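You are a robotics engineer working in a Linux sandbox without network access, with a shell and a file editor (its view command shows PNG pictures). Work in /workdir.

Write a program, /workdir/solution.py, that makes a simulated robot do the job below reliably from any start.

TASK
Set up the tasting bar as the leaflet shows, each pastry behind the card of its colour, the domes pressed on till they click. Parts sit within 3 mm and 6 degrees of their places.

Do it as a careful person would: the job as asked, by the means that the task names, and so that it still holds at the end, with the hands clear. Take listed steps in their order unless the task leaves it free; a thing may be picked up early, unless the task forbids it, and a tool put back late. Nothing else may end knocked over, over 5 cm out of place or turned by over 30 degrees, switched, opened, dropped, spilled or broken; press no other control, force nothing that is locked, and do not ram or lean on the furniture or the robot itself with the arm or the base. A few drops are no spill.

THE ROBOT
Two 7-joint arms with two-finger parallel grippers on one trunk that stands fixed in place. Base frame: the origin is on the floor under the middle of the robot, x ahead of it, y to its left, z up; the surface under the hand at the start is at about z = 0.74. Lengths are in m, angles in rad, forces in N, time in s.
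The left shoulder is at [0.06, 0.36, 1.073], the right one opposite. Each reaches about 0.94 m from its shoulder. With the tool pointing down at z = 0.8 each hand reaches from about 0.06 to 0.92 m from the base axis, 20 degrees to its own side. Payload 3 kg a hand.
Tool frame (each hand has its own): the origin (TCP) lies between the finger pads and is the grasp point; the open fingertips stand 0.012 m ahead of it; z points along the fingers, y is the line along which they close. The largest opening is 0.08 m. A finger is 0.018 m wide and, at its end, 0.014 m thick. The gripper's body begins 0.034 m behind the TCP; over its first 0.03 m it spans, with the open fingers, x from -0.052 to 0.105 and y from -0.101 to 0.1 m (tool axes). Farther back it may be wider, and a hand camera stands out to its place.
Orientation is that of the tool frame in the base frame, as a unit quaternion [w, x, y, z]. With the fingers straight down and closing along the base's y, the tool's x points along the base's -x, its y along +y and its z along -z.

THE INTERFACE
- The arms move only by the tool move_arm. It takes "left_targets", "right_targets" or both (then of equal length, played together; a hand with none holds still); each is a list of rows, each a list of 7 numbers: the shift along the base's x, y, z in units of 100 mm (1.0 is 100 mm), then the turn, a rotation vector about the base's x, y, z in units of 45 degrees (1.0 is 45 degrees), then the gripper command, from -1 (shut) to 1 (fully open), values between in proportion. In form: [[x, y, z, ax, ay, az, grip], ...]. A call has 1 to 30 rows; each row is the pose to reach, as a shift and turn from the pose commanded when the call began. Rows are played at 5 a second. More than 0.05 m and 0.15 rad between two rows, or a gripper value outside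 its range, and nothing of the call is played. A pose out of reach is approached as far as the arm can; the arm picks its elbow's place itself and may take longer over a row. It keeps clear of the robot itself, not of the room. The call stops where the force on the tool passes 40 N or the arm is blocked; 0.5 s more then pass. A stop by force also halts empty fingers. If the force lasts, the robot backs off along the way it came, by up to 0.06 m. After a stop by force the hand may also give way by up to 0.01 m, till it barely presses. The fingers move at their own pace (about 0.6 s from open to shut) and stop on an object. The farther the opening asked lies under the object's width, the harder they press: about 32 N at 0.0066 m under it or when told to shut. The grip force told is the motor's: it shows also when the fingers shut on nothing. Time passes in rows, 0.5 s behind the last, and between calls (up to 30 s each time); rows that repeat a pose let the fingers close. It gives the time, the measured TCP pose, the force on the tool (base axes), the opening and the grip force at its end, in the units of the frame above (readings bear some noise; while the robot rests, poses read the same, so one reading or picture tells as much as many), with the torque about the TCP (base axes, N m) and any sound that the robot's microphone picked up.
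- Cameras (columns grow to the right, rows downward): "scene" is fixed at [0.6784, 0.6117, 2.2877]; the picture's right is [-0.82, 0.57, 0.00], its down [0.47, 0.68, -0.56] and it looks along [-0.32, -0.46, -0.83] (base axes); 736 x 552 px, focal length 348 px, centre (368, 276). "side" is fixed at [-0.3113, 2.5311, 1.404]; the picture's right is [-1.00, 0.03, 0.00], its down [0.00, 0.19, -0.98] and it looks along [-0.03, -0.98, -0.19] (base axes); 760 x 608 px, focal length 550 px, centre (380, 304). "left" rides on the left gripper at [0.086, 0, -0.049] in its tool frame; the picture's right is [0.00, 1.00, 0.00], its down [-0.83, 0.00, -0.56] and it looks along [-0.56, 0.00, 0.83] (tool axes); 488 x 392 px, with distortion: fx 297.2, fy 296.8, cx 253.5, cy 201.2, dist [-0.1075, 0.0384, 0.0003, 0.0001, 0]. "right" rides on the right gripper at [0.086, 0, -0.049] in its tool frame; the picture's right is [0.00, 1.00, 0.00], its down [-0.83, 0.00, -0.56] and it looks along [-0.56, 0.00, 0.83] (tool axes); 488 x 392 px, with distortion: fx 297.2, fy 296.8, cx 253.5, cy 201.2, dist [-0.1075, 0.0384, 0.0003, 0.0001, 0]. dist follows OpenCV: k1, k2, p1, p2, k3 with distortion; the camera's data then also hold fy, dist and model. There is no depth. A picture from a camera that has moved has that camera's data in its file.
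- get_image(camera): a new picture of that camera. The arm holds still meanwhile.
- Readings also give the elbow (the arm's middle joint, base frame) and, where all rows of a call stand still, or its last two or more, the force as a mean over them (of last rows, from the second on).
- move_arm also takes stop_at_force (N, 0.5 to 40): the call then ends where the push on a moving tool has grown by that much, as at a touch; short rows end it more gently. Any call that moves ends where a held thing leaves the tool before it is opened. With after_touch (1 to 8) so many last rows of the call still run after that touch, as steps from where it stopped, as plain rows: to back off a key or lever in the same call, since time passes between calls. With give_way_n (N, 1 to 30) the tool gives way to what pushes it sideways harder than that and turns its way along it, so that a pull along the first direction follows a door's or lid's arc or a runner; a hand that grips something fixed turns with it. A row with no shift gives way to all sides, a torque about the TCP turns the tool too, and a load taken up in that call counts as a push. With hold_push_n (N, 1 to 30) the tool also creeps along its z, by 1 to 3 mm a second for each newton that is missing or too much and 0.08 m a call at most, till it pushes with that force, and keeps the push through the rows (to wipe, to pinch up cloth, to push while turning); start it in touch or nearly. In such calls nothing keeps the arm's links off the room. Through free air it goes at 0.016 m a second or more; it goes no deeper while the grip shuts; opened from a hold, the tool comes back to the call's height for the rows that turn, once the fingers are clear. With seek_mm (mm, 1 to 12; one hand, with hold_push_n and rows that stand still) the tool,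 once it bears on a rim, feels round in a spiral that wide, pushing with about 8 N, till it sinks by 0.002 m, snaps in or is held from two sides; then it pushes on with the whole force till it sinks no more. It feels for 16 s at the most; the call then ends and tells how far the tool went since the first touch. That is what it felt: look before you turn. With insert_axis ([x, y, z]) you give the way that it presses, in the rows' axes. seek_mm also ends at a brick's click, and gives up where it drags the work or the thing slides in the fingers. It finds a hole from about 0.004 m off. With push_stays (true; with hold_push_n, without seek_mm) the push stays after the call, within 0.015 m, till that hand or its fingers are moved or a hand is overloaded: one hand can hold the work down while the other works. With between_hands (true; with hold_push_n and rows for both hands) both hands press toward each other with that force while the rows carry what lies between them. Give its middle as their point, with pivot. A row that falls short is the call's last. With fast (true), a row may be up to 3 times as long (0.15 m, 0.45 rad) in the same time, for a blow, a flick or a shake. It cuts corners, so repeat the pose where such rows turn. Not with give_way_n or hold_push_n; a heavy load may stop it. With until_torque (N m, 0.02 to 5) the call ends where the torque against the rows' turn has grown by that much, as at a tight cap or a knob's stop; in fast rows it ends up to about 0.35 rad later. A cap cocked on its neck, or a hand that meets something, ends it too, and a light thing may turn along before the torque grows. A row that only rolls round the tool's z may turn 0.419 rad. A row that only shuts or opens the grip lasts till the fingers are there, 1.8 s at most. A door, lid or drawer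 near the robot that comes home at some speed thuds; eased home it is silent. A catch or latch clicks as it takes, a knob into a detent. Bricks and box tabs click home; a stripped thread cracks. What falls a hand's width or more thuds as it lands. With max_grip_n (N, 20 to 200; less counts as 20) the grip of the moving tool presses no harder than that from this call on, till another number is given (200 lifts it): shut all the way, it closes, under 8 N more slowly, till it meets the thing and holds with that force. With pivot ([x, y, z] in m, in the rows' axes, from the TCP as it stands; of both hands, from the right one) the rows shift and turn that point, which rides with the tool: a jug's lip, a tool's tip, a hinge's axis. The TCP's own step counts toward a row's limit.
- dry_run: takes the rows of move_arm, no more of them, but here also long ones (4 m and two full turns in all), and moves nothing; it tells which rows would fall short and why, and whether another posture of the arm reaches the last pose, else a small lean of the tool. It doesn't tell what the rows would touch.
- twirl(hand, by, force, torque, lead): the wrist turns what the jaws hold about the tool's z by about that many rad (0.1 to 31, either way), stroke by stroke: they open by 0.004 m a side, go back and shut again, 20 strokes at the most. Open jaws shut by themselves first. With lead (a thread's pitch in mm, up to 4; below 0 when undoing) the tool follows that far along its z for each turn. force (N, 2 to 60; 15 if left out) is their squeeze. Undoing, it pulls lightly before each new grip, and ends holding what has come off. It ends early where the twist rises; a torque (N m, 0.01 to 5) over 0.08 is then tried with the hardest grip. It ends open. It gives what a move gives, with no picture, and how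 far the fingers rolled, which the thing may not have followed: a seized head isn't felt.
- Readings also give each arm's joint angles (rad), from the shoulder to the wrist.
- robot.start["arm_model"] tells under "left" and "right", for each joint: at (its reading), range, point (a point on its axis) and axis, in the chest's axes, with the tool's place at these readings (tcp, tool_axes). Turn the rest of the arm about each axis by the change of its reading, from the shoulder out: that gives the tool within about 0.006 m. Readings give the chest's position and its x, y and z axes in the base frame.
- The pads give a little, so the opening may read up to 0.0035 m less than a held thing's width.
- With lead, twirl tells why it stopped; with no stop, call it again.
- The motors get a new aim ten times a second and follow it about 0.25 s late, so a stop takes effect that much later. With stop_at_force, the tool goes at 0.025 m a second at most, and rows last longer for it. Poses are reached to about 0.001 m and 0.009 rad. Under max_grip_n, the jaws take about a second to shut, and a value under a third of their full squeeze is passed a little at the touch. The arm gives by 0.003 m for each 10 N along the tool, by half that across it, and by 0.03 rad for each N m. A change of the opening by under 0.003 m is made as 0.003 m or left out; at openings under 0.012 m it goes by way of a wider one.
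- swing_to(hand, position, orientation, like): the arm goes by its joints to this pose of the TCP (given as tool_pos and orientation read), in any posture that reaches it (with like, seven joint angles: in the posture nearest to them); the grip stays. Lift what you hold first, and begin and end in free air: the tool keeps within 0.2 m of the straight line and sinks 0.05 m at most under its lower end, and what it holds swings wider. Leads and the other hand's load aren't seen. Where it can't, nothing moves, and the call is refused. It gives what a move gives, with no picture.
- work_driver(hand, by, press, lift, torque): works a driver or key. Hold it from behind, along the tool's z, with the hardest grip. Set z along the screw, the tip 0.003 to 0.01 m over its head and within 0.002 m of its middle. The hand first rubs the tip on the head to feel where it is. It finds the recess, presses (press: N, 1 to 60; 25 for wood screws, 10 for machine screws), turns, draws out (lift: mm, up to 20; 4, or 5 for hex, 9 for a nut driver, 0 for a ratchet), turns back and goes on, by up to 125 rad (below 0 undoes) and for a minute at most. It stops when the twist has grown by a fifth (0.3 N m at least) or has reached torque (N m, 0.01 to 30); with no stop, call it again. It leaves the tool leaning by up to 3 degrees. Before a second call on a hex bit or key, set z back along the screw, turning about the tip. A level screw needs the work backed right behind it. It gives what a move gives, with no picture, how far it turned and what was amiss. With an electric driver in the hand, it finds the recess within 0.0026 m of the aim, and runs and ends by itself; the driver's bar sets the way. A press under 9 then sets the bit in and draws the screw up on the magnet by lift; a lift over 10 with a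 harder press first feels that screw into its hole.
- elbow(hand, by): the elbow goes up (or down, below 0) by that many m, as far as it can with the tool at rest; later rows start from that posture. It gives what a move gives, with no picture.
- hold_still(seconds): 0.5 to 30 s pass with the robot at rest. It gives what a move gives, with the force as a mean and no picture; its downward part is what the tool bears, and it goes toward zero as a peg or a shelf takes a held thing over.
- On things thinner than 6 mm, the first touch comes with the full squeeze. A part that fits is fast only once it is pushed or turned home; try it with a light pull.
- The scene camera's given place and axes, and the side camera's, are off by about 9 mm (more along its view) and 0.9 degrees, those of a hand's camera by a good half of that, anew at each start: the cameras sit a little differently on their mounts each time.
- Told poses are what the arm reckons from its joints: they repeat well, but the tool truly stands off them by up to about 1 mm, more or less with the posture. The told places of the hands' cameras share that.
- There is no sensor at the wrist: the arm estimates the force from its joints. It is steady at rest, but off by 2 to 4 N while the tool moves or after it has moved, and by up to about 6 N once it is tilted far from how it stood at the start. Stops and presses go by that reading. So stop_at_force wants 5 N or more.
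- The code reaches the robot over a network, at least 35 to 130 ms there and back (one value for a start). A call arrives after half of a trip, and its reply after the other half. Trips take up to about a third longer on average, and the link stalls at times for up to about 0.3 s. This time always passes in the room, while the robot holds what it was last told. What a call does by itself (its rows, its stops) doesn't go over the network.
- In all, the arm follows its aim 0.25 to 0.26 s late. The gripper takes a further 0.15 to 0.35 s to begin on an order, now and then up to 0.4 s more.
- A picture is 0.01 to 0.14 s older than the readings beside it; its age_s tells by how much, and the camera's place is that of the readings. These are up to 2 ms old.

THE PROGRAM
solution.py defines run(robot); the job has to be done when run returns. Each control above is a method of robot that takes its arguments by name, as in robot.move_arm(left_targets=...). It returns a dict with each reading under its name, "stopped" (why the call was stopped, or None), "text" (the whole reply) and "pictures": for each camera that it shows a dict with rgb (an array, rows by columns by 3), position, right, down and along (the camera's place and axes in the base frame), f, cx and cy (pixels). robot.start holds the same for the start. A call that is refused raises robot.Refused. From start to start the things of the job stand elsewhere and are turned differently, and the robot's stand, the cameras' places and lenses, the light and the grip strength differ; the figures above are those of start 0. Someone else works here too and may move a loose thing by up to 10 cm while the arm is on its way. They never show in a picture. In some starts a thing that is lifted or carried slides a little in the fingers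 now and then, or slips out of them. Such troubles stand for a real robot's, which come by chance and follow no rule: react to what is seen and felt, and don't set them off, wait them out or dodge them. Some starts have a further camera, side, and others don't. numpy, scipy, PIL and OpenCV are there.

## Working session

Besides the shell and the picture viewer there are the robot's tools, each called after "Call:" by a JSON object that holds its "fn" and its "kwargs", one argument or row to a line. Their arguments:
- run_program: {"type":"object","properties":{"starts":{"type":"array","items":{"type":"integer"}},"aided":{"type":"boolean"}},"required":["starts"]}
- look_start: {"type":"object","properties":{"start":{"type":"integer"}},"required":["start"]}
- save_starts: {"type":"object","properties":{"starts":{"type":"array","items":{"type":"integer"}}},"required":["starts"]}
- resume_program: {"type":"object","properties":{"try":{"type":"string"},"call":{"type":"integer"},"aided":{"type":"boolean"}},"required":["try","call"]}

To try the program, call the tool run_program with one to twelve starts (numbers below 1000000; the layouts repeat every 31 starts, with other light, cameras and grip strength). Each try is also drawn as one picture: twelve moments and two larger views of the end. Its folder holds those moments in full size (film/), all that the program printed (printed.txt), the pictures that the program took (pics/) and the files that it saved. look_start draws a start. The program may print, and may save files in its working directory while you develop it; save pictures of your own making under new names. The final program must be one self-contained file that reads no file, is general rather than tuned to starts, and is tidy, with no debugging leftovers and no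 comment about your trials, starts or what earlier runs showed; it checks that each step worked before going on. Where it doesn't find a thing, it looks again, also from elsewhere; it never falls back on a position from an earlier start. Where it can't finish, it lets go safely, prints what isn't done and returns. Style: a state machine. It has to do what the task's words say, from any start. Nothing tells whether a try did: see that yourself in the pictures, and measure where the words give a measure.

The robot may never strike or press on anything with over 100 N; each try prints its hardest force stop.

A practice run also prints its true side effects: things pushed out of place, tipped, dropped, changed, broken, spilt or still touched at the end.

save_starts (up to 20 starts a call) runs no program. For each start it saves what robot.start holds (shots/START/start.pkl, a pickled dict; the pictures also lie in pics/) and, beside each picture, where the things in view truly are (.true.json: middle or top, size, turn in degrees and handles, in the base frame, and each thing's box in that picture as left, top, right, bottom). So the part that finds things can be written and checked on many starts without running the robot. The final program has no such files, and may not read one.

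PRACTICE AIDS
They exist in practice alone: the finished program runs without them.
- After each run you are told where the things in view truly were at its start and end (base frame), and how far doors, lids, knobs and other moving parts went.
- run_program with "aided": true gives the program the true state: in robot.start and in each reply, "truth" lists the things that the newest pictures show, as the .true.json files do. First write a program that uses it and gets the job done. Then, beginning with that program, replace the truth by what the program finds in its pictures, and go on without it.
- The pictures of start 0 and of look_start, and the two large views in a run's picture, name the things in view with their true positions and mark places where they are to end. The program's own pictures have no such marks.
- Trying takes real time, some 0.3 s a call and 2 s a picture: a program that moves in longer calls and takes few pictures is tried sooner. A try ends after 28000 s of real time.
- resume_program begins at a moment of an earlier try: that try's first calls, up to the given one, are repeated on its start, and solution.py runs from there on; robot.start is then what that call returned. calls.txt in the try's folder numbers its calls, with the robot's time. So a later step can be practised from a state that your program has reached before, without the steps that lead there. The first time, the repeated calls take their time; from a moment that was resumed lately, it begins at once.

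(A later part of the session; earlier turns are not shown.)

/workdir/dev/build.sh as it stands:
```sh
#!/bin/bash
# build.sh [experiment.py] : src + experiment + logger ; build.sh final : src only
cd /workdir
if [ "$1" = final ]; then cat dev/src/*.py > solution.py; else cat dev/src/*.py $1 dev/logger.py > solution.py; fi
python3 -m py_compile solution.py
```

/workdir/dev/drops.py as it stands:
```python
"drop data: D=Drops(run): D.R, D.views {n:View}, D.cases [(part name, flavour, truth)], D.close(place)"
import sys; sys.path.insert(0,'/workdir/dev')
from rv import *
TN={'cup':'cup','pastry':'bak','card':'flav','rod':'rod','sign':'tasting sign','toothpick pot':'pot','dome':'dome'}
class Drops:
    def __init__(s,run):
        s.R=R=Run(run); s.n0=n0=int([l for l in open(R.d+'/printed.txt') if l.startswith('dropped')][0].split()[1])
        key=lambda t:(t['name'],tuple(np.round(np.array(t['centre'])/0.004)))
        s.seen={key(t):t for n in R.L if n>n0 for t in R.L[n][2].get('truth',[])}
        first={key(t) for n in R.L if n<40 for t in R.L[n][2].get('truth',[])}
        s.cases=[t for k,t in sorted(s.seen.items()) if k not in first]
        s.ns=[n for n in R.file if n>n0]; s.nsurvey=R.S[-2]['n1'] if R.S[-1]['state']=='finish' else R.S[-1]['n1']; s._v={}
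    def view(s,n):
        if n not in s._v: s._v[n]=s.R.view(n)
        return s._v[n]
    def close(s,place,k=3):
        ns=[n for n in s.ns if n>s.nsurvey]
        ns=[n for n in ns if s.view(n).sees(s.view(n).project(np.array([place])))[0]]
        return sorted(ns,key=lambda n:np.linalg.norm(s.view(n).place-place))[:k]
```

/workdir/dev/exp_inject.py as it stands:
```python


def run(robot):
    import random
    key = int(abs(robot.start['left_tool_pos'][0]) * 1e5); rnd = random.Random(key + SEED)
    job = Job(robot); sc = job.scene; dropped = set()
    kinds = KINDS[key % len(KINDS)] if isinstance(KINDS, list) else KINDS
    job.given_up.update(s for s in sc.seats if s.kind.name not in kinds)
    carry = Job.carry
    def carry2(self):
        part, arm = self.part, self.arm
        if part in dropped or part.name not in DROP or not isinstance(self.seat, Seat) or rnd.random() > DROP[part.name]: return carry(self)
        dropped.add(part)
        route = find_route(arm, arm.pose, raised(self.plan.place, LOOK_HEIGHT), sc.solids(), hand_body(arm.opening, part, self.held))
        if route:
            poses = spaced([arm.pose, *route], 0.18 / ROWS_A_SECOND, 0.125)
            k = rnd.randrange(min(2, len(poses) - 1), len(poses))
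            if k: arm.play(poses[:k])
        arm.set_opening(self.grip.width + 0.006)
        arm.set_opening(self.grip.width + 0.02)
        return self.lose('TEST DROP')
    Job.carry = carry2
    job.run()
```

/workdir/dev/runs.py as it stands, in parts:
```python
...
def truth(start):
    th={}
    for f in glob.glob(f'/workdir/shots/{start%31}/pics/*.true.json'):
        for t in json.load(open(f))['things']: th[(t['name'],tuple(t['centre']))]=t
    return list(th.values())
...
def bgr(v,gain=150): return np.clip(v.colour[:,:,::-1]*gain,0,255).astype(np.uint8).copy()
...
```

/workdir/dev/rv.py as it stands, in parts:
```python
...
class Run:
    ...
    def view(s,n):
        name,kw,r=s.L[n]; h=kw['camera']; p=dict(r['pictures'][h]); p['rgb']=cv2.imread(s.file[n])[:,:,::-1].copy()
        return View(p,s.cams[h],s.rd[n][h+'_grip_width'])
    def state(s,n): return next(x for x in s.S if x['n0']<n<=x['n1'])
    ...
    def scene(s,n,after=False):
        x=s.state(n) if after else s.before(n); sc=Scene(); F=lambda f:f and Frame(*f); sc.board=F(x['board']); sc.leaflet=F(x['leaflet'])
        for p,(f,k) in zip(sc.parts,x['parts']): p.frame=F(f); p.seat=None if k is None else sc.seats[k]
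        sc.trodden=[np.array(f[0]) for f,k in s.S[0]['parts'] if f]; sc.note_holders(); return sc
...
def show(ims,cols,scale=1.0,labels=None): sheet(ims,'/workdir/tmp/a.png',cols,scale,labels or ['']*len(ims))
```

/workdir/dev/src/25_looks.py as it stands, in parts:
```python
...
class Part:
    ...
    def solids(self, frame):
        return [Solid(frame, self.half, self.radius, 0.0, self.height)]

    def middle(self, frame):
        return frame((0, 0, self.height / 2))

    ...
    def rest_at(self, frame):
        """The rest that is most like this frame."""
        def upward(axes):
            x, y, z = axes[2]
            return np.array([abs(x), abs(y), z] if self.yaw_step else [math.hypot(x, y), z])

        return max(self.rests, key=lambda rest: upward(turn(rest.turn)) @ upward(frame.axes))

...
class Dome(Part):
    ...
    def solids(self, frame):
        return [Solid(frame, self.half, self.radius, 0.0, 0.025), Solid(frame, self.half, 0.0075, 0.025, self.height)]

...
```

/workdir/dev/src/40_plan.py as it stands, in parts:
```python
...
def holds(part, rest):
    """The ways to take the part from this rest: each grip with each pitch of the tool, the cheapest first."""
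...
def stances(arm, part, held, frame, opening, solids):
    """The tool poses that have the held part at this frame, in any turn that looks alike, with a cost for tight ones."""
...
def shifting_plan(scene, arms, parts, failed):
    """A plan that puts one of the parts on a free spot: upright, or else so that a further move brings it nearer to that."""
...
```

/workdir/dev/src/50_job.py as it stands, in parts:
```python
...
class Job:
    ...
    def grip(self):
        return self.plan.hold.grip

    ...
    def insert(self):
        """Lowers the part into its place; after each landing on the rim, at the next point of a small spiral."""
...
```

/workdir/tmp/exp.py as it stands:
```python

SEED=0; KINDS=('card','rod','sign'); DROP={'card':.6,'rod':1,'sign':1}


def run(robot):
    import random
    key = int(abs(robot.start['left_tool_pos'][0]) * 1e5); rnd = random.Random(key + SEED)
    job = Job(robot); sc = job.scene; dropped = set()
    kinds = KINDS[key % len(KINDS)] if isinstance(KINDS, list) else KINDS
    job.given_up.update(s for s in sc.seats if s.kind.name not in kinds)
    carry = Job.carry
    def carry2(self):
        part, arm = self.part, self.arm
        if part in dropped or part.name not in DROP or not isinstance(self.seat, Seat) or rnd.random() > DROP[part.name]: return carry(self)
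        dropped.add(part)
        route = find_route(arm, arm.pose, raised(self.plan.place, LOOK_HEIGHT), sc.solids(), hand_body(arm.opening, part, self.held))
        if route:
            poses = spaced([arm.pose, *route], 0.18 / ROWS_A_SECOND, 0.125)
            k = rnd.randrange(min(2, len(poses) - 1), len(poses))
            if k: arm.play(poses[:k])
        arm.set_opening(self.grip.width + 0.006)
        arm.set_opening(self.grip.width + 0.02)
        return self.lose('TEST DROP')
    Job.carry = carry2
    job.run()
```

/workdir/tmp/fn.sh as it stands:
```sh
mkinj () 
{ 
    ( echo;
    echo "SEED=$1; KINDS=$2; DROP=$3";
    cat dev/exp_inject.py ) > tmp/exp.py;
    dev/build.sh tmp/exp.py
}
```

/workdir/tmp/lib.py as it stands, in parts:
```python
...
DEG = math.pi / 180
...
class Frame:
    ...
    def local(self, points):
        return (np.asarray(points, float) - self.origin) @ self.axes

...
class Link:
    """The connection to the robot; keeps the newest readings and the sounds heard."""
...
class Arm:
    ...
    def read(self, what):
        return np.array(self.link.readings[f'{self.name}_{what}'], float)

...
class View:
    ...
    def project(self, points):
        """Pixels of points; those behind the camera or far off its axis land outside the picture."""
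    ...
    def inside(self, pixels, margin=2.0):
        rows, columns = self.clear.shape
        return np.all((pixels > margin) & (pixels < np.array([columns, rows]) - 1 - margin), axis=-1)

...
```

Call:
{"fn": "run_program", "kwargs": {
  "starts": [0,19],
  "aided": true
}}

```text
start 0: the program ran to its end; ended at 1027 s after 694 calls; force stops 0; side effects: none; picture: runs/028_start0/film.png
truly, at the start (base frame, m): tasting board middle [0.648, 0.052, 0.755], turned -90.0 degrees; sample cup middle [0.699, 0.501, 0.75], turned 54.0 degrees; green bakpia pastry middle [0.82, 0.29, 0.756], turned 91.0 degrees; green flavour card middle [0.804, -0.166, 0.768], turned -97.0 degrees; sample cup middle [0.568, 0.457, 0.75], turned -9.0 degrees; yellow bakpia pastry middle [0.818, 0.41, 0.756], turned 91.0 degrees; yellow flavour card middle [0.784, -0.325, 0.768], turned -97.0 degrees; sample cup middle [0.623, 0.37, 0.75], turned 118.0 degrees; purple bakpia pastry middle [0.821, 0.23, 0.756], turned 91.0 degrees; purple flavour card middle [0.814, -0.087, 0.768], turned -97.0 degrees; sample cup middle [0.417, 0.438, 0.75], turned 79.0 degrees; brown bakpia pastry middle [0.819, 0.35, 0.756], turned 91.0 degrees; brown flavour card middle [0.794, -0.246, 0.768], turned -97.0 degrees; sign rod middle [0.776, 0.082, 0.813], turned 82.0 degrees; sign rod middle [0.766, 0.013, 0.813], turned 82.0 degrees; tasting sign middle [0.442, 0.218, 0.762], turned -84.0 degrees
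truly, at the end (base frame, m): tasting board middle [0.648, 0.052, 0.755], turned -90.0 degrees; sample cup middle [0.699, 0.501, 0.75], turned 54.0 degrees; green bakpia pastry middle [0.82, 0.29, 0.756], turned 91.0 degrees; green flavour card middle [0.597, 0.197, 0.776], turned -90.0 degrees; sample cup middle [0.568, 0.457, 0.75], turned -9.0 degrees; yellow bakpia pastry middle [0.818, 0.41, 0.756], turned 91.0 degrees; yellow flavour card middle [0.597, 0.119, 0.776], turned -90.0 degrees; sample cup middle [0.623, 0.37, 0.75], turned 118.0 degrees; purple bakpia pastry middle [0.821, 0.23, 0.756], turned 91.0 degrees; purple flavour card middle [0.597, 0.041, 0.776], turned -90.0 degrees; sample cup middle [0.417, 0.438, 0.75], turned 79.0 degrees; brown bakpia pastry middle [0.819, 0.35, 0.756], turned 91.0 degrees; brown flavour card middle [0.632, -0.104, 0.771], turned -64.0 degrees; sign rod middle [0.703, 0.153, 0.82], turned 83.0 degrees; sign rod middle [0.704, -0.048, 0.82], turned 84.0 degrees; tasting sign middle [0.704, 0.052, 0.893], turned -90.0 degrees
brown card: TEST DROP
brown card: not where it was
rod: TEST DROP
rod: TEST DROP
sign: TEST DROP
Not done: cup
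Not done: cup
Not done: cup
Not done: cup
Not done: green pastry
Not done: yellow pastry
Not done: purple pastry
Not done: brown pastry
Not done: dome
Not done: dome
Not done: dome
Not done: dome
Not done: brown card
Not done: toothpick pot

start 19: the program ran to its end; ended at 928 s after 623 calls; force stops 0; side effects: none; picture: runs/028_start19/film.png
truly, at the start (base frame, m): tasting board middle [0.608, 0.188, 0.755], turned -91.0 degrees; sample cup middle [0.66, 0.447, 0.75], turned 97.0 degrees; green bakpia pastry middle [0.756, 0.357, 0.756], turned 85.0 degrees; green flavour card middle [0.78, -0.04, 0.768], turned -90.0 degrees; sample cup middle [0.894, 0.332, 0.75], turned 179.0 degrees; yellow bakpia pastry middle [0.766, 0.476, 0.756], turned 85.0 degrees; yellow flavour card middle [0.78, -0.2, 0.768], turned -90.0 degrees; sample cup middle [0.372, 0.548, 0.75], turned 140.0 degrees; purple bakpia pastry middle [0.751, 0.297, 0.756], turned 85.0 degrees; purple flavour card middle [0.78, 0.04, 0.768], turned -90.0 degrees; sample cup middle [0.379, 0.263, 0.75], turned -148.0 degrees; brown bakpia pastry middle [0.761, 0.417, 0.756], turned 85.0 degrees; brown flavour card middle [0.78, -0.12, 0.768], turned -90.0 degrees; sign rod middle [0.741, 0.197, 0.813], turned 105.0 degrees; sign rod middle [0.759, 0.129, 0.813], turned 105.0 degrees; tasting sign middle [0.504, 0.161, 0.762], turned -89.0 degrees
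truly, at the end (base frame, m): tasting board middle [0.608, 0.187, 0.755], turned -91.0 degrees; sample cup middle [0.66, 0.447, 0.75], turned 97.0 degrees; green bakpia pastry middle [0.756, 0.357, 0.756], turned 85.0 degrees; green flavour card middle [0.558, 0.333, 0.776], turned 89.0 degrees; sample cup middle [0.894, 0.332, 0.75], turned 179.0 degrees; yellow bakpia pastry middle [0.766, 0.476, 0.756], turned 85.0 degrees; yellow flavour card middle [0.556, 0.255, 0.776], turned -91.0 degrees; sample cup middle [0.372, 0.548, 0.75], turned 140.0 degrees; purple bakpia pastry middle [0.751, 0.297, 0.756], turned 85.0 degrees; purple flavour card middle [0.556, 0.178, 0.776], turned -91.0 degrees; sample cup middle [0.379, 0.263, 0.75], turned -148.0 degrees; brown bakpia pastry middle [0.761, 0.417, 0.756], turned 85.0 degrees; brown flavour card middle [0.748, -0.084, 0.753], turned -90.0 degrees; sign rod middle [0.665, 0.287, 0.819], turned 103.0 degrees; sign rod middle [0.573, 0.363, 0.778], turned 62.0 degrees; tasting sign middle [0.504, 0.161, 0.762], turned -89.0 degrees
brown card: TEST DROP
purple card: not between the fingers
purple card: TEST DROP
rod: TEST DROP
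rod: TEST DROP
Not done: cup
Not done: cup
Not done: cup
Not done: cup
Not done: green pastry
Not done: yellow pastry
Not done: purple pastry
Not done: brown pastry
Not done: dome
Not done: dome
Not done: dome
Not done: dome
Not done: brown card
Not done: toothpick pot
Not done: rod
Not done: sign
```

```bash
cd /workdir
cat > tmp/tr.py <<'EOF'
"tr.py RUN [a b] [filter..]: compact trace"
import sys,re
L=open('/workdir/runs/%s/trace.txt'%sys.argv[1]).read().split('\n'); a=sys.argv[2:]
lo,hi=(int(a[0]),int(a[1])) if len(a)>1 and a[0].isdigit() else (0,99999); f=[x for x in a if not x.isdigit()]
for l in L:
    w=l.split()
    if not w or not lo<=int(w[0])<=hi: continue
    l=re.sub(r' R\w\w\([^)]*\)','',l); w=l.split()
    if 'brief' in f and not (w[2] in('choose','survey') or '!!' in l): continue
    if [x for x in f if x!='brief'] and not any(x in l for x in f if x!='brief'): continue
    print(w[0],w[2],*w[5:] if w[2]!='x' else '')
EOF
python3 tmp/tr.py 028_start0 brief | cut -c1-150; python3 tmp/tr.py 028_start19 brief | cut -c1-150
```

```text
0 survey None None Rcal(0.99 1993) Rcal(0.98 1623) missing
48 choose brown_card r cost 6 yaw -7>0 pitch 0 Seat
63 survey brown_card r missing
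117 choose brown_card r cost 4 yaw 173>180 pitch 0 Seat
117 approach brown_card r !!not where it was
122 survey brown_card r missing brown card
178 survey brown_card r missing brown card
216 choose green_card r cost 7 yaw -7>0 pitch 0 Seat
238 choose yellow_card r cost 7 yaw -6>0 pitch 0 Seat
261 choose purple_card r cost 8 yaw -7>0 pitch -10 Seat
284 choose purple_card r cost 8 yaw -7>0 pitch -10 Seat
284 survey purple_card r missing
329 choose purple_card r cost 8 yaw -7>0 pitch -10 Seat
329 choose rod r cost 3 yaw 20>20 pitch -10 Seat
344 survey rod r missing rod
399 survey rod r missing rod
437 choose rod l cost 3 yaw 0>0 pitch 0 Seat
454 survey rod l missing
507 choose rod r cost 2 yaw -40>-40 pitch 0 Seat
529 choose rod l cost 3 yaw 30>30 pitch 0 Seat
553 choose sign r cost 4 yaw 96>90 pitch 0 Seat
570 survey sign r missing
624 choose sign r cost 4 yaw 92>90 pitch 0 Seat
646 choose sign r cost 4 yaw 92>90 pitch 0 Seat
646 survey sign r missing
691 choose sign r cost 4 yaw 92>90 pitch 0 Seat
0 survey None None Rcal(0.95 1981) Rcal(0.96 1036) missing
48 choose brown_card r cost 6 yaw -0>-1 pitch 0 Seat
63 survey brown_card r missing
117 choose yellow_card r cost 7 yaw 1>-1 pitch -10 Seat
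154 choose green_card l cost 7 yaw -0>-1 pitch -20 Seat
180 choose rod l cost 6 yaw -190>-180 pitch -10 Spot
208 choose purple_card r cost 5 yaw -0>-1 pitch -20 Seat
216 grasp purple_card r M(-0.4,0.1 0.33 17) !!not between the fingers
220 survey purple_card r missing
268 choose purple_card l cost 7 yaw -0>-1 pitch 0 Seat
286 survey purple_card l missing
340 choose purple_card r cost 3 yaw -1>-1 pitch 10 Seat
362 choose purple_card r cost 3 yaw -1>-1 pitch 10 Seat
362 survey purple_card r missing
407 choose purple_card r cost 3 yaw -1>-1 pitch 10 Seat
407 choose rod l cost 3 yaw 0>-1 pitch 10 Seat
425 survey rod l missing
479 choose rod l cost 3 yaw 0>-1 pitch 0 Seat
497 survey rod l missing
550 choose rod l cost 3 yaw -30>-31 pitch 0 Seat
575 choose rod l cost 3 yaw -30>-31 pitch 0 Seat
575 survey rod l missing
620 choose rod l cost 3 yaw -30>-31 pitch 0 Seat
620 choose rod l cost 3 yaw -30>-31 pitch 0 Seat
```

```bash
cd /workdir; cat > tmp/st.py <<'EOF'
"st.py RUN call name : known frame vs truth after the state at that call"
import sys; sys.path.insert(0,'/workdir/dev')
from drops import *
R=Run(sys.argv[1]); name=sys.argv[2]
for n in map(int,sys.argv[3:]):
    sc=R.scene(n,True); x=R.state(n)
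    for p in sc.parts:
        if str(p)==name and not p.seat:
            T=[t for m in range(x['n1'],x['n0'],-1) for t in R.truth(m,TN[p.name]) if (p.flavour or '') in t['name']]
            T=list({tuple(t['centre']):t for t in T}.values())
            print(n,p,p.frame and (np.round(p.middle(p.frame),3),round(p.frame.tilt/DEG)),'truth',[(t['centre'],t['yaw'],t['tilt']) for t in T])
EOF
python3 tmp/st.py 028_start0 "brown card" 70 130 290; python3 tmp/st.py 028_start0 rod 350 400 460;  python3 tmp/st.py 028_start19 "brown card" 70 290 ; python3 tmp/st.py 028_start19 rod 430 500 580; python3 tmp/st.py 028_start19 "purple card" 290; python3 tmp/tr.py 028_start19 208 220;  python3 tmp/tr.py 028_start19 117 180; python3 tmp/tr.py 028_start19 340 362
```

```text
70 brown card (array([ 0.751, -0.26 ,  0.768]), 0) truth [([0.632, -0.104, 0.771], -64.0, 90)]
130 brown card None truth [([0.632, -0.104, 0.771], -64.0, 90)]
290 brown card (array([0.604, 0.049, 0.776]), 0) truth [([0.632, -0.104, 0.771], -64.0, 90)]
350 rod (array([0.777, 0.082, 0.814]), 0) truth [([0.776, 0.082, 0.813], 82.0, 0), ([0.734, -0.017, 0.805], 82.0, 0)]
350 rod None truth [([0.776, 0.082, 0.813], 82.0, 0), ([0.734, -0.017, 0.805], 82.0, 0)]
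400 rod (array([0.777, 0.082, 0.814]), 0) truth [([0.776, 0.082, 0.813], 82.0, 0), ([0.734, -0.017, 0.805], 82.0, 0)]
400 rod None truth [([0.776, 0.082, 0.813], 82.0, 0), ([0.734, -0.017, 0.805], 82.0, 0)]
460 rod (array([0.74 , 0.118, 0.806]), 0) truth [([0.74, 0.118, 0.805], 82.0, 0), ([0.734, -0.017, 0.805], 82.0, 0)]
460 rod (array([ 0.735, -0.017,  0.806]), 0) truth [([0.74, 0.118, 0.805], 82.0, 0), ([0.734, -0.017, 0.805], 82.0, 0)]
70 brown card (array([0.62 , 0.389, 0.768]), 0) truth [([0.749, -0.084, 0.753], -90.0, 44)]
290 brown card (array([0.631, 0.389, 0.768]), 0) truth [([0.748, -0.084, 0.753], -90.0, 47)]
430 rod (array([0.576, 0.361, 0.778]), 90) truth [([0.741, 0.197, 0.813], 105.0, 0), ([0.573, 0.363, 0.778], 62.0, 90)]
430 rod (array([0.741, 0.197, 0.814]), 0) truth [([0.741, 0.197, 0.813], 105.0, 0), ([0.573, 0.363, 0.778], 62.0, 90)]
500 rod (array([0.574, 0.362, 0.778]), 90) truth [([0.712, 0.231, 0.805], 105.0, 0), ([0.573, 0.363, 0.778], 62.0, 90)]
500 rod (array([0.712, 0.23 , 0.806]), 0) truth [([0.712, 0.231, 0.805], 105.0, 0), ([0.573, 0.363, 0.778], 62.0, 90)]
580 rod (array([0.574, 0.362, 0.778]), 90) truth [([0.665, 0.287, 0.819], 103.0, 0), ([0.573, 0.363, 0.778], 62.0, 90)]
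290 purple card (array([0.624, 0.124, 0.788]), 0) truth [([0.623, 0.125, 0.788], -91.0, 0)]
208 choose purple_card r cost 5 yaw -0>-1 pitch -20 Seat
208 approach purple_card r M(-0.0,0.3 1.00 56)
216 grasp purple_card r M(-0.4,0.1 0.33 17) !!not between the fingers
220 survey purple_card r missing
117 choose yellow_card r cost 7 yaw 1>-1 pitch -10 Seat
117 approach yellow_card r M(2.5,-0.2 0.59 33) M(0.3,2.8 0.86 49)
121 grasp yellow_card r M(-4.1,-1.2 0.70 35) H(0.7,0.0 p-2.6 y0.5 0.72 62)
128 carry yellow_card r
130 aim yellow_card r H(-0.5,0.1 p4.8 y-0.6 0.83 72) B(-0.1,-0.4 0.93 177) H(0.0,0.0 p0.0 y0.0 0.82 72) B(0.0,-0.3 0.82 49)
134 insert yellow_card r left11.6
138 aim yellow_card r H(-0.7,0.0 p-1.2 y-0.1 0.84 72) B(0.0,-0.3 0.88 65)
139 insert yellow_card r left12.1
143 aim yellow_card r H(0.3,-0.0 p0.5 y-0.0 0.84 72) B(-0.2,-0.3 0.91 74)
144 insert yellow_card r left10.2
148 aim yellow_card r H(0.0,-1.7 p0.0 y0.0 0.84 71) B(-0.1,-0.4 0.86 60)
149 insert yellow_card r
151 release yellow_card r
153 check yellow_card r B(-0.2,-0.6 0.92 157) M(-1.3,-0.2 0.75 43)
154 choose green_card l cost 7 yaw -0>-1 pitch -20 Seat
154 approach green_card l M(-0.1,0.4 0.98 52)
161 grasp green_card l M(2.4,0.4 0.86 43) H(1.1,0.1 p-4.5 y0.2 0.99 86)
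168 carry green_card l
171 aim green_card l H(0.0,0.0 p0.0 y0.0 0.97 84) B(0.1,-0.9 0.92 68) H(-0.2,0.0 p0.7 y-0.2 1.00 87) B(0.1,-0.6 0.76 39)
175 insert green_card l
177 release green_card l
179 check green_card l B(-0.0,-0.6 0.79 34) M(-3.0,-0.0 0.98 54)
180 choose rod l cost 6 yaw -190>-180 pitch -10 Spot
180 approach rod l M(0.5,0.3 0.79 95)
340 choose purple_card r cost 3 yaw -1>-1 pitch 10 Seat
340 approach purple_card r M(0.2,-0.0 1.00 107)
344 grasp purple_card r M(0.5,0.2 0.76 78) H(0.6,0.0 p-1.6 y0.2 0.91 81)
351 carry purple_card r
353 aim purple_card r H(0.0,0.0 p0.0 y0.0 0.91 81) B(-0.1,0.1 0.91 132) H(0.0,0.0 p0.0 y0.0 0.90 80) B(-0.5,0.0 0.90 94)
357 insert purple_card r
359 release purple_card r
361 check purple_card r B(-0.0,-0.0 0.92 130) M(3.2,0.2 0.92 54)
362 choose purple_card r cost 3 yaw -1>-1 pitch 10 Seat
362 survey purple_card r missing
```

```bash
cd /workdir; cat >> dev/rv.py <<'EOF'
class FakeArm(Arm):
    pose=None
def fake_arms(R):
    class Rb: start=R.L[0][2]
    link=Link(Rb); arms=[FakeArm(link,'left'),FakeArm(link,'right')]
    for a in arms: a.pose=a.park
    return arms
def tell(pl): return pl and '%s cost %.0f grip(%.0f,%.0f) pick %s place %s tilt %.0f'%(pl.arm.name,pl.cost,pl.hold.grip.yaw/DEG,pl.hold.grip.shift*1e3,np.round(np.r_[pl.pick[:3],pl.pick[3:]/DEG],2),np.round(np.r_[pl.place[:3],pl.place[3:]/DEG],2),pl.seat.frame.tilt/DEG)
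def why(sc,arms,part):
    "per hold: best hand gap / finger gap / ease at the pick"
    for h in holds(part,part.rest_at(part.frame)):
        for a in arms:
            st=stances(a,part,h.frame,part.frame,h.grip.opening,sc.solids(but=part))
            if st: print(' pick ok',a.name,'grip',round(h.grip.yaw/DEG),h.grip.shift,np.round(st[0].pose[3:]/DEG),round(st[0].cost,1))
EOF
cat > tmp/dbg.py <<'EOF'
import sys,time; sys.path.insert(0,"/workdir/dev")
from rv import *
R=Run('028_start19'); sc=R.scene(580,True); arms=fake_arms(R); p=[p for p in sc.parts if p.name=='rod' and not p.seat][0]
print(p.frame.origin,p.frame((0,0,.131)),sc.board.local(p.frame.origin),sc.board.local(p.frame((0,0,.131))))
why(sc,arms,p); t=time.time(); print(tell(shifting_plan(sc,arms,[p],[])),time.time()-t)
ims=[cv2.imread(R.file[n]) for n in R.file if 450<n<480][:0]
R0=Run('028_start0'); R9=R
def near(R,a,b,c,k=4): 
    c=np.array(c); ns=[n for n in R.file if a<n<=b and R.view(n).inside(R.view(n).project(c[None]))[0]]; ns.sort(key=lambda n:np.linalg.norm(R.view(n).place-c))
    return [cv2.resize(cv2.getRectSubPix(bgr(R.view(n),190),(150,150),tuple(map(float,R.view(n).project(c)))),(225,225)) for n in ns[:k]]
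ims=near(R0,63,117,[.632,-.104,.771],6)+near(R,63,117,[.749,-.084,.753],6)+near(R0,344,399,[.734,-.017,.805],6)+near(R,425,479,[.573,.363,.778],6)
show(ims,6)
EOF
python3 tmp/dbg.py
```

```text
[0.63141787 0.33083159 0.778     ] [0.51613223 0.39304269 0.778     ] [-0.14433819  0.01993813  0.038     ] [-0.20404319 -0.0966651   0.038     ]
None 0.06282305717468262
```

View /workdir/tmp/a.png

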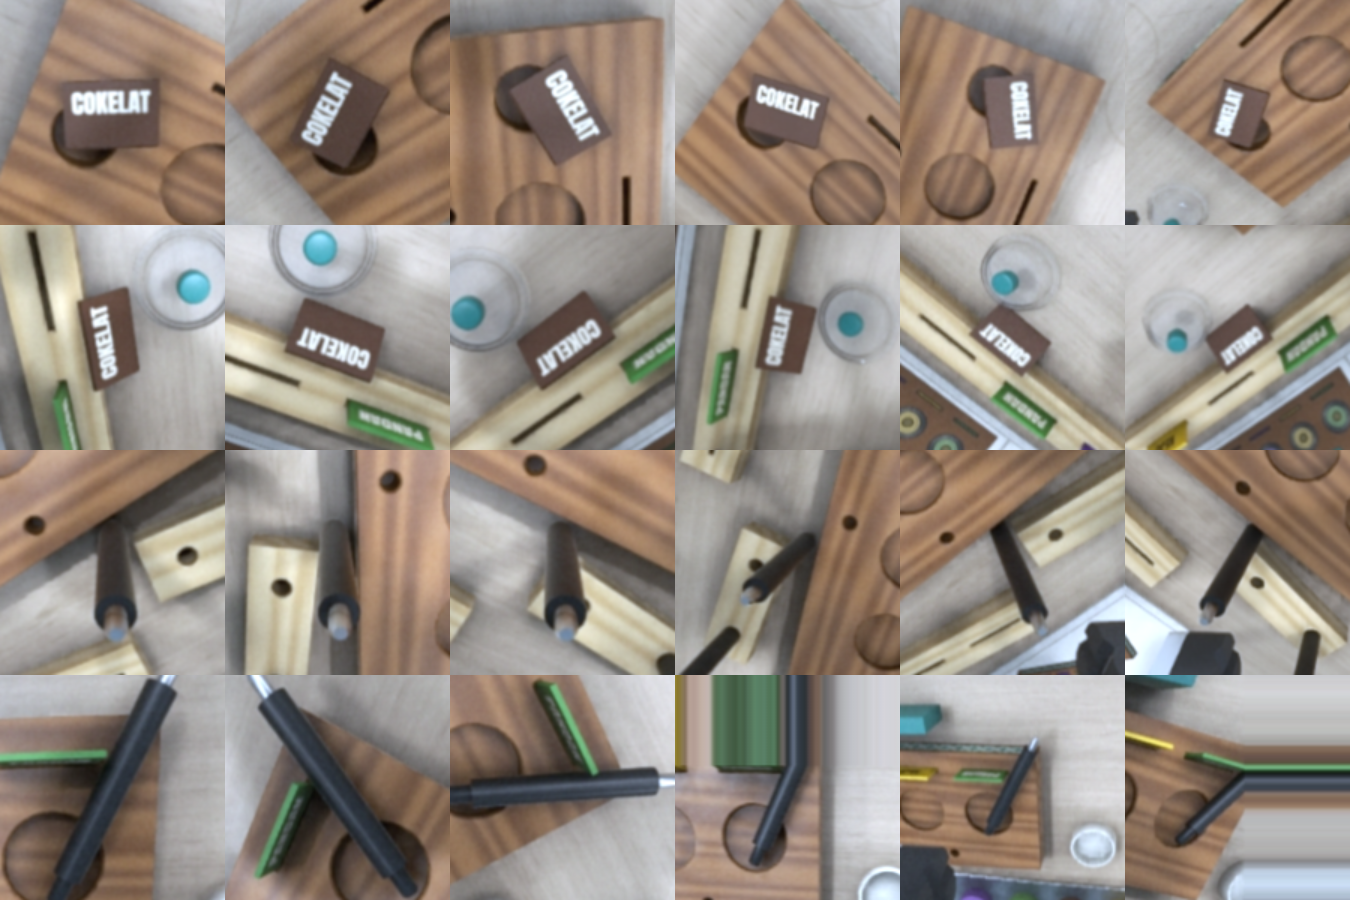

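```bash
cd /workdir && ls && wc -l dev/src/* && cat dev/src/00_head.py dev/src/02_parts.py dev/src/05_arm.py
```

```text
__pycache__
dev
pics
runs
shots
solution.py
start0
tmp
   105 dev/src/00_head.py
    33 dev/src/02_parts.py
   159 dev/src/05_arm.py
   124 dev/src/10_view.py
   163 dev/src/15_edges.py
   112 dev/src/20_board.py
    43 dev/src/22_leaflet.py
   369 dev/src/25_looks.py
   312 dev/src/30_scene.py
   123 dev/src/35_reach.py
   145 dev/src/40_plan.py
   433 dev/src/50_job.py
  2121 total
"""Sets up the tasting bar: cups, pastries, domes, cards, toothpick pot, rods and sign, in the leaflet's order.

The hand cameras are calibrated on the finger pads and the board. Parts are spotted by colour and measured by
fitting their outlines; a planner picks the hand, the grip and a clear path; a state machine does and checks each step.
"""
import copy
import itertools
import math
from collections import Counter, namedtuple
from enum import Enum, auto

import cv2
import numpy as np
from scipy.optimize import least_squares
from scipy.spatial.transform import Rotation

DEG = math.pi / 180
UP = np.array([0.0, 0.0, 1.0])
TOOL_DOWN = np.diag([-1.0, 1.0, -1.0])


# ---------------------------------------------------------------- geometry (metres, radians)

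def unit(v):
    v = np.asarray(v, float)
    return v / np.maximum(np.linalg.norm(v, axis=-1, keepdims=True), 1e-12)


def wrap(angle, period=2 * math.pi):
    return (angle + period / 2) % period - period / 2


def turn(rotation_vector):
    return cv2.Rodrigues(np.array(rotation_vector, float))[0]


def corners(x, y, z):
    return np.array(list(itertools.product(x, y, z)), float)


class Frame:
    """A place and three axes. Calling it takes points from its own axes to those it is given in."""

    def __init__(self, origin, axes=np.eye(3)):
        self.origin, self.axes = np.array(origin, float), axes

    def __call__(self, points):
        return np.asarray(points, float) @ self.axes.T + self.origin

    def __matmul__(self, other):
        return Frame(self(other.origin), self.axes @ other.axes)

    def local(self, points):
        return (np.asarray(points, float) - self.origin) @ self.axes

    def inverse(self):
        return Frame(-self.origin @ self.axes, self.axes.T)

    def moved(self, change):
        """This frame after a shift and a turn (six numbers) in its own axes."""
        return self @ Frame(change[:3], turn(change[3:]))

    @property
    def yaw(self):
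        return math.atan2(self.axes[1, 0], self.axes[0, 0])

    @property
    def tilt(self):
        return math.acos(np.clip(self.axes[2, 2], -1, 1))


def upright(place, yaw=0.0):
    return Frame(place, turn(yaw * UP))


def like(frame, other):
    """The frame, or the one turned half round its z, whichever points more like the other."""
    return frame if frame.axes[:, 0] @ other.axes[:, 0] >= 0 else frame.moved((0, 0, 0, 0, 0, math.pi))


def apart(a, b):
    """The distance of two places as seen from above."""
    return math.hypot(a[0] - b[0], a[1] - b[1])


def pose_at(point, yaw, pitch=0.0, roll=0.0):
    """A tool pose. Yaw counts whole turns; pitch leans the tool about its closing axis, camera side up."""
    return np.array([point[0], point[1], point[2], yaw, pitch, roll], float)


def tool_axes(poses):
    return Rotation.from_euler('ZYX', np.asarray(poses)[..., 3:]).as_matrix() @ TOOL_DOWN


def tool_frame(pose):
    return Frame(pose[:3], tool_axes(pose))


def tool_pose(frame, near_yaw):
    yaw, pitch, roll = Rotation.from_matrix(frame.axes @ TOOL_DOWN).as_euler('ZYX')
    return pose_at(frame.origin, near_yaw + wrap(yaw - near_yaw), pitch, roll)


def raised(poses, by):
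    return poses + np.array([0, 0, by, 0, 0, 0])


# ---------------------------------------------------------------- the table and the board

TABLE_Z = 0.74
WORK_X, WORK_Y = (0.22, 1.02), (-0.74, 0.78)

# The board's x runs from left to right as its front shows it, its y from the front to the back.
BOARD_HALF, BOARD_TOP = (0.2, 0.0725), 0.03
WELL_X, WELL_Y = (-0.145, -0.067, 0.011, 0.089), -0.0005
SLOT_Y = -0.0525
POT_WELL_X = 0.165
HOLE_X, HOLE_Y = (-0.1, 0.1), 0.0545
FLAVOURS = ('green', 'yellow', 'purple', 'brown')       # from left to right, as the leaflet shows them


class Solid:
    """An upright box with rounded corners in its frame; without half widths it is a cylinder."""

    def __init__(self, frame, half, radius, low, high):
        self.frame, self.half, self.radius, self.low, self.high = frame, half, radius, low, high
        angle = np.arange(12) * math.pi / 6
        ring = radius * np.c_[np.cos(angle), np.sin(angle), 0 * angle]
        box = corners({-half[0], half[0]}, {-half[1], half[1]}, (low, high))
        self.hull = frame((box[:, None] + ring).reshape(-1, 3))
        self.bounds = self.hull.min(axis=0), self.hull.max(axis=0)

    def distance(self, points):
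        p = self.frame.local(points)
        x, y = np.abs(p[..., 0]) - self.half[0], np.abs(p[..., 1]) - self.half[1]
        side = np.hypot(np.maximum(x, 0), np.maximum(y, 0)) + np.minimum(np.maximum(x, y), 0) - self.radius
        end = np.maximum(self.low - p[..., 2], p[..., 2] - self.high)
        return np.hypot(np.maximum(side, 0), np.maximum(end, 0)) + np.minimum(np.maximum(side, end), 0)


# ---------------------------------------------------------------- the arms

ROWS_A_SECOND, MOST_ROWS = 5, 30
FULL_OPENING = 0.08
PLAIN_POSTURE = [-0.32, -0.4, 0.0, 2.3, 0.0, 1.45, -0.32]


class Link:
    """The connection to the robot; keeps the newest readings and the sounds heard."""

    def __init__(self, robot):
        self.robot, self.readings, self.sounds = robot, robot.start, []

    def call(self, control, **arguments):
        reply = getattr(self.robot, control)(**arguments)
        if 'left_tool_pos' in reply:
            self.readings = reply
        if reply.get('heard'):
            self.sounds.append(str(reply['heard']))
        return reply


class Arm:
    """One arm with its gripper and its hand camera."""

    def __init__(self, link, name):
        self.link, self.name = link, name
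        self.side = 1.0 if name == 'left' else -1.0
        start = link.robot.start
        model = start['arm_model'][name]
        self.shoulder = np.array(start['chest position']) + model['point'][0]
        self.yaw_range = model['range'][6]
        self.yaw, self.asked_opening, self.camera = 0.0, FULL_OPENING, None
        self.park = pose_at((0.42, 0.48 * self.side, 1.12), 0.0, 15 * DEG)

    def read(self, what):
        return np.array(self.link.readings[f'{self.name}_{what}'], float)

    @property
    def tool(self):
        return Frame(self.read('tool_pos'), Rotation.from_quat(np.roll(self.read('orientation'), -1)).as_matrix())

    @property
    def pose(self):
        return tool_pose(self.tool, self.yaw)

    @property
    def opening(self):
        return float(self.read('grip_width'))

    @property
    def push(self):
        """The upward force on the tool."""
        return float(self.read('ft_force')[2])

    @property
    def squeeze(self):
        return float(self.read('grasp_force'))

    @property
    def twist(self):
        """The roll of the upper arm, which creeps away from zero as the hand goes round the table."""
        return abs(self.read('joint angles')[2])

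    def swing_home(self):
        """Goes by the joints to the parking pose, in the arm's plain posture."""
        x, y, z, w = Rotation.from_matrix(tool_axes(self.park)).as_quat()
        try:
            self.link.call('swing_to', hand=self.name, position=self.park[:3].tolist(), orientation=[w, x, y, z], like=PLAIN_POSTURE)
            self.yaw = self.park[3]
        except self.link.robot.Refused as refusal:
            print('The arm could not be parked:', refusal)

    def rows(self, shifts, turns, openings=None):
        openings = np.full(len(shifts), self.asked_opening) if openings is None else np.array(openings)
        grips = np.clip(2 * openings / FULL_OPENING - 1, -1, 1)
        return {f'{self.name}_targets': np.c_[shifts * 10, turns / (45 * DEG), grips].tolist()}

    def rows_to(self, poses):
        tool = self.tool
        turns = Rotation.from_matrix(tool_axes(poses) @ tool.axes.T).as_rotvec()
        past_half_turn = np.abs(turns[:, 2] - (poses[:, 3] - self.pose[3])) > math.pi
        turns[past_half_turn] -= 2 * math.pi * unit(turns[past_half_turn])
        return self.rows(poses[:, :3] - tool.origin, turns)

    def play(self, poses, **options):
        """Plays these poses, one a row. Returns whether the arm got through them all."""
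        calls = max(len(poses) / MOST_ROWS, np.ptp(np.array(poses)[:, 3]) / (130 * DEG))
        for part in np.array_split(np.array(poses), math.ceil(calls)):
            reply = self.link.call('move_arm', **self.rows_to(part), **options)
            self.yaw = min(part[:, 3], key=lambda yaw: abs(wrap(yaw - self.pose[3])))
            if reply['stopped'] or 'out of reach' in reply['text']:
                return False
        return True

    def move(self, *waypoints, speed=0.18):
        """Goes through the waypoints in straight lines and comes to rest. Returns whether it got there."""
        poses = spaced([self.pose, *waypoints], speed / ROWS_A_SECOND, 0.125)
        return self.play(poses + [poses[-1]])

    def rise(self, by, speed=0.1):
        return self.move(raised(self.pose, by), speed=speed)

    def lower(self, goal, force, step=0.004):
        """Goes down to the goal until it is there or touches something; returns the height left.

        The force is estimated and may jump in free air, so a touch counts when it repeats at the same height.
        """
        last_stop = math.inf
        while True:
            height = self.pose[2] - goal[2]
            heights = np.linspace(height, 0, max(1, math.ceil(height / step)) + 1)[1:]
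            arrived = self.play([raised(goal, z) for z in heights], stop_at_force=force)
            height = self.pose[2] - goal[2]
            if arrived or height < 0.0012 or height > last_stop - 0.001:
                return height
            last_stop, goal = height, raised(self.pose, -height)

    def nudge(self, shift, **options):
        """Shifts the commanded pose, also while the tool presses on something."""
        shifts = np.outer([0.5, 1, 1], shift)
        return self.link.call('move_arm', **self.rows(shifts, 0 * shifts), **options)

    def set_opening(self, opening, **options):
        self.asked_opening = opening
        self.nudge(np.zeros(3), **options)

    def cradle(self, openings, sink):
        """Takes the fingers through these openings, one a row, while the tool sinks a little."""
        shifts = np.outer(np.minimum(np.arange(1, len(openings) + 1) / 2, 1), -sink * UP)
        self.asked_opening = openings[-1]
        self.link.call('move_arm', **self.rows(shifts, 0 * shifts, openings))

    def can_follow(self, waypoints):
        """Asks the robot whether the arm can go through these waypoints from where it is."""
        poses = [a + (b - a) * t for a, b in itertools.pairwise([self.pose, *waypoints])
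                 for t in np.linspace(0, 1, math.ceil(abs(b[3] - a[3]) / (45 * DEG) + 1e-9) + 1)[1:]]
        try:
            return 'fall short' not in self.link.call('dry_run', **self.rows_to(np.array(poses)))['text']
        except self.link.robot.Refused:
            return False

    def look(self):
        picture = self.link.call('get_image', camera=self.name)['pictures'][self.name]
        self.camera = self.camera or Camera(picture, self.tool)
        return View(picture, self.camera, self.opening)


def spaced(waypoints, shift_step, turn_step):
    """Poses along the waypoints, at most one step apart, with a soft start and stop on each leg."""
    poses = []
    for a, b in itertools.pairwise(waypoints):
        steps = max(np.linalg.norm(b[:3] - a[:3]) / shift_step, np.linalg.norm(b[3:] - a[3:]) / turn_step)
        weights = np.ones(1) if steps < 0.5 else np.r_[0.5, np.ones(math.ceil(steps - 1 + 1e-9)), 0.5]
        if steps > 0.01 or not poses:
            poses += [a + (b - a) * t for t in np.cumsum(weights) / weights.sum()]
    return poses
```

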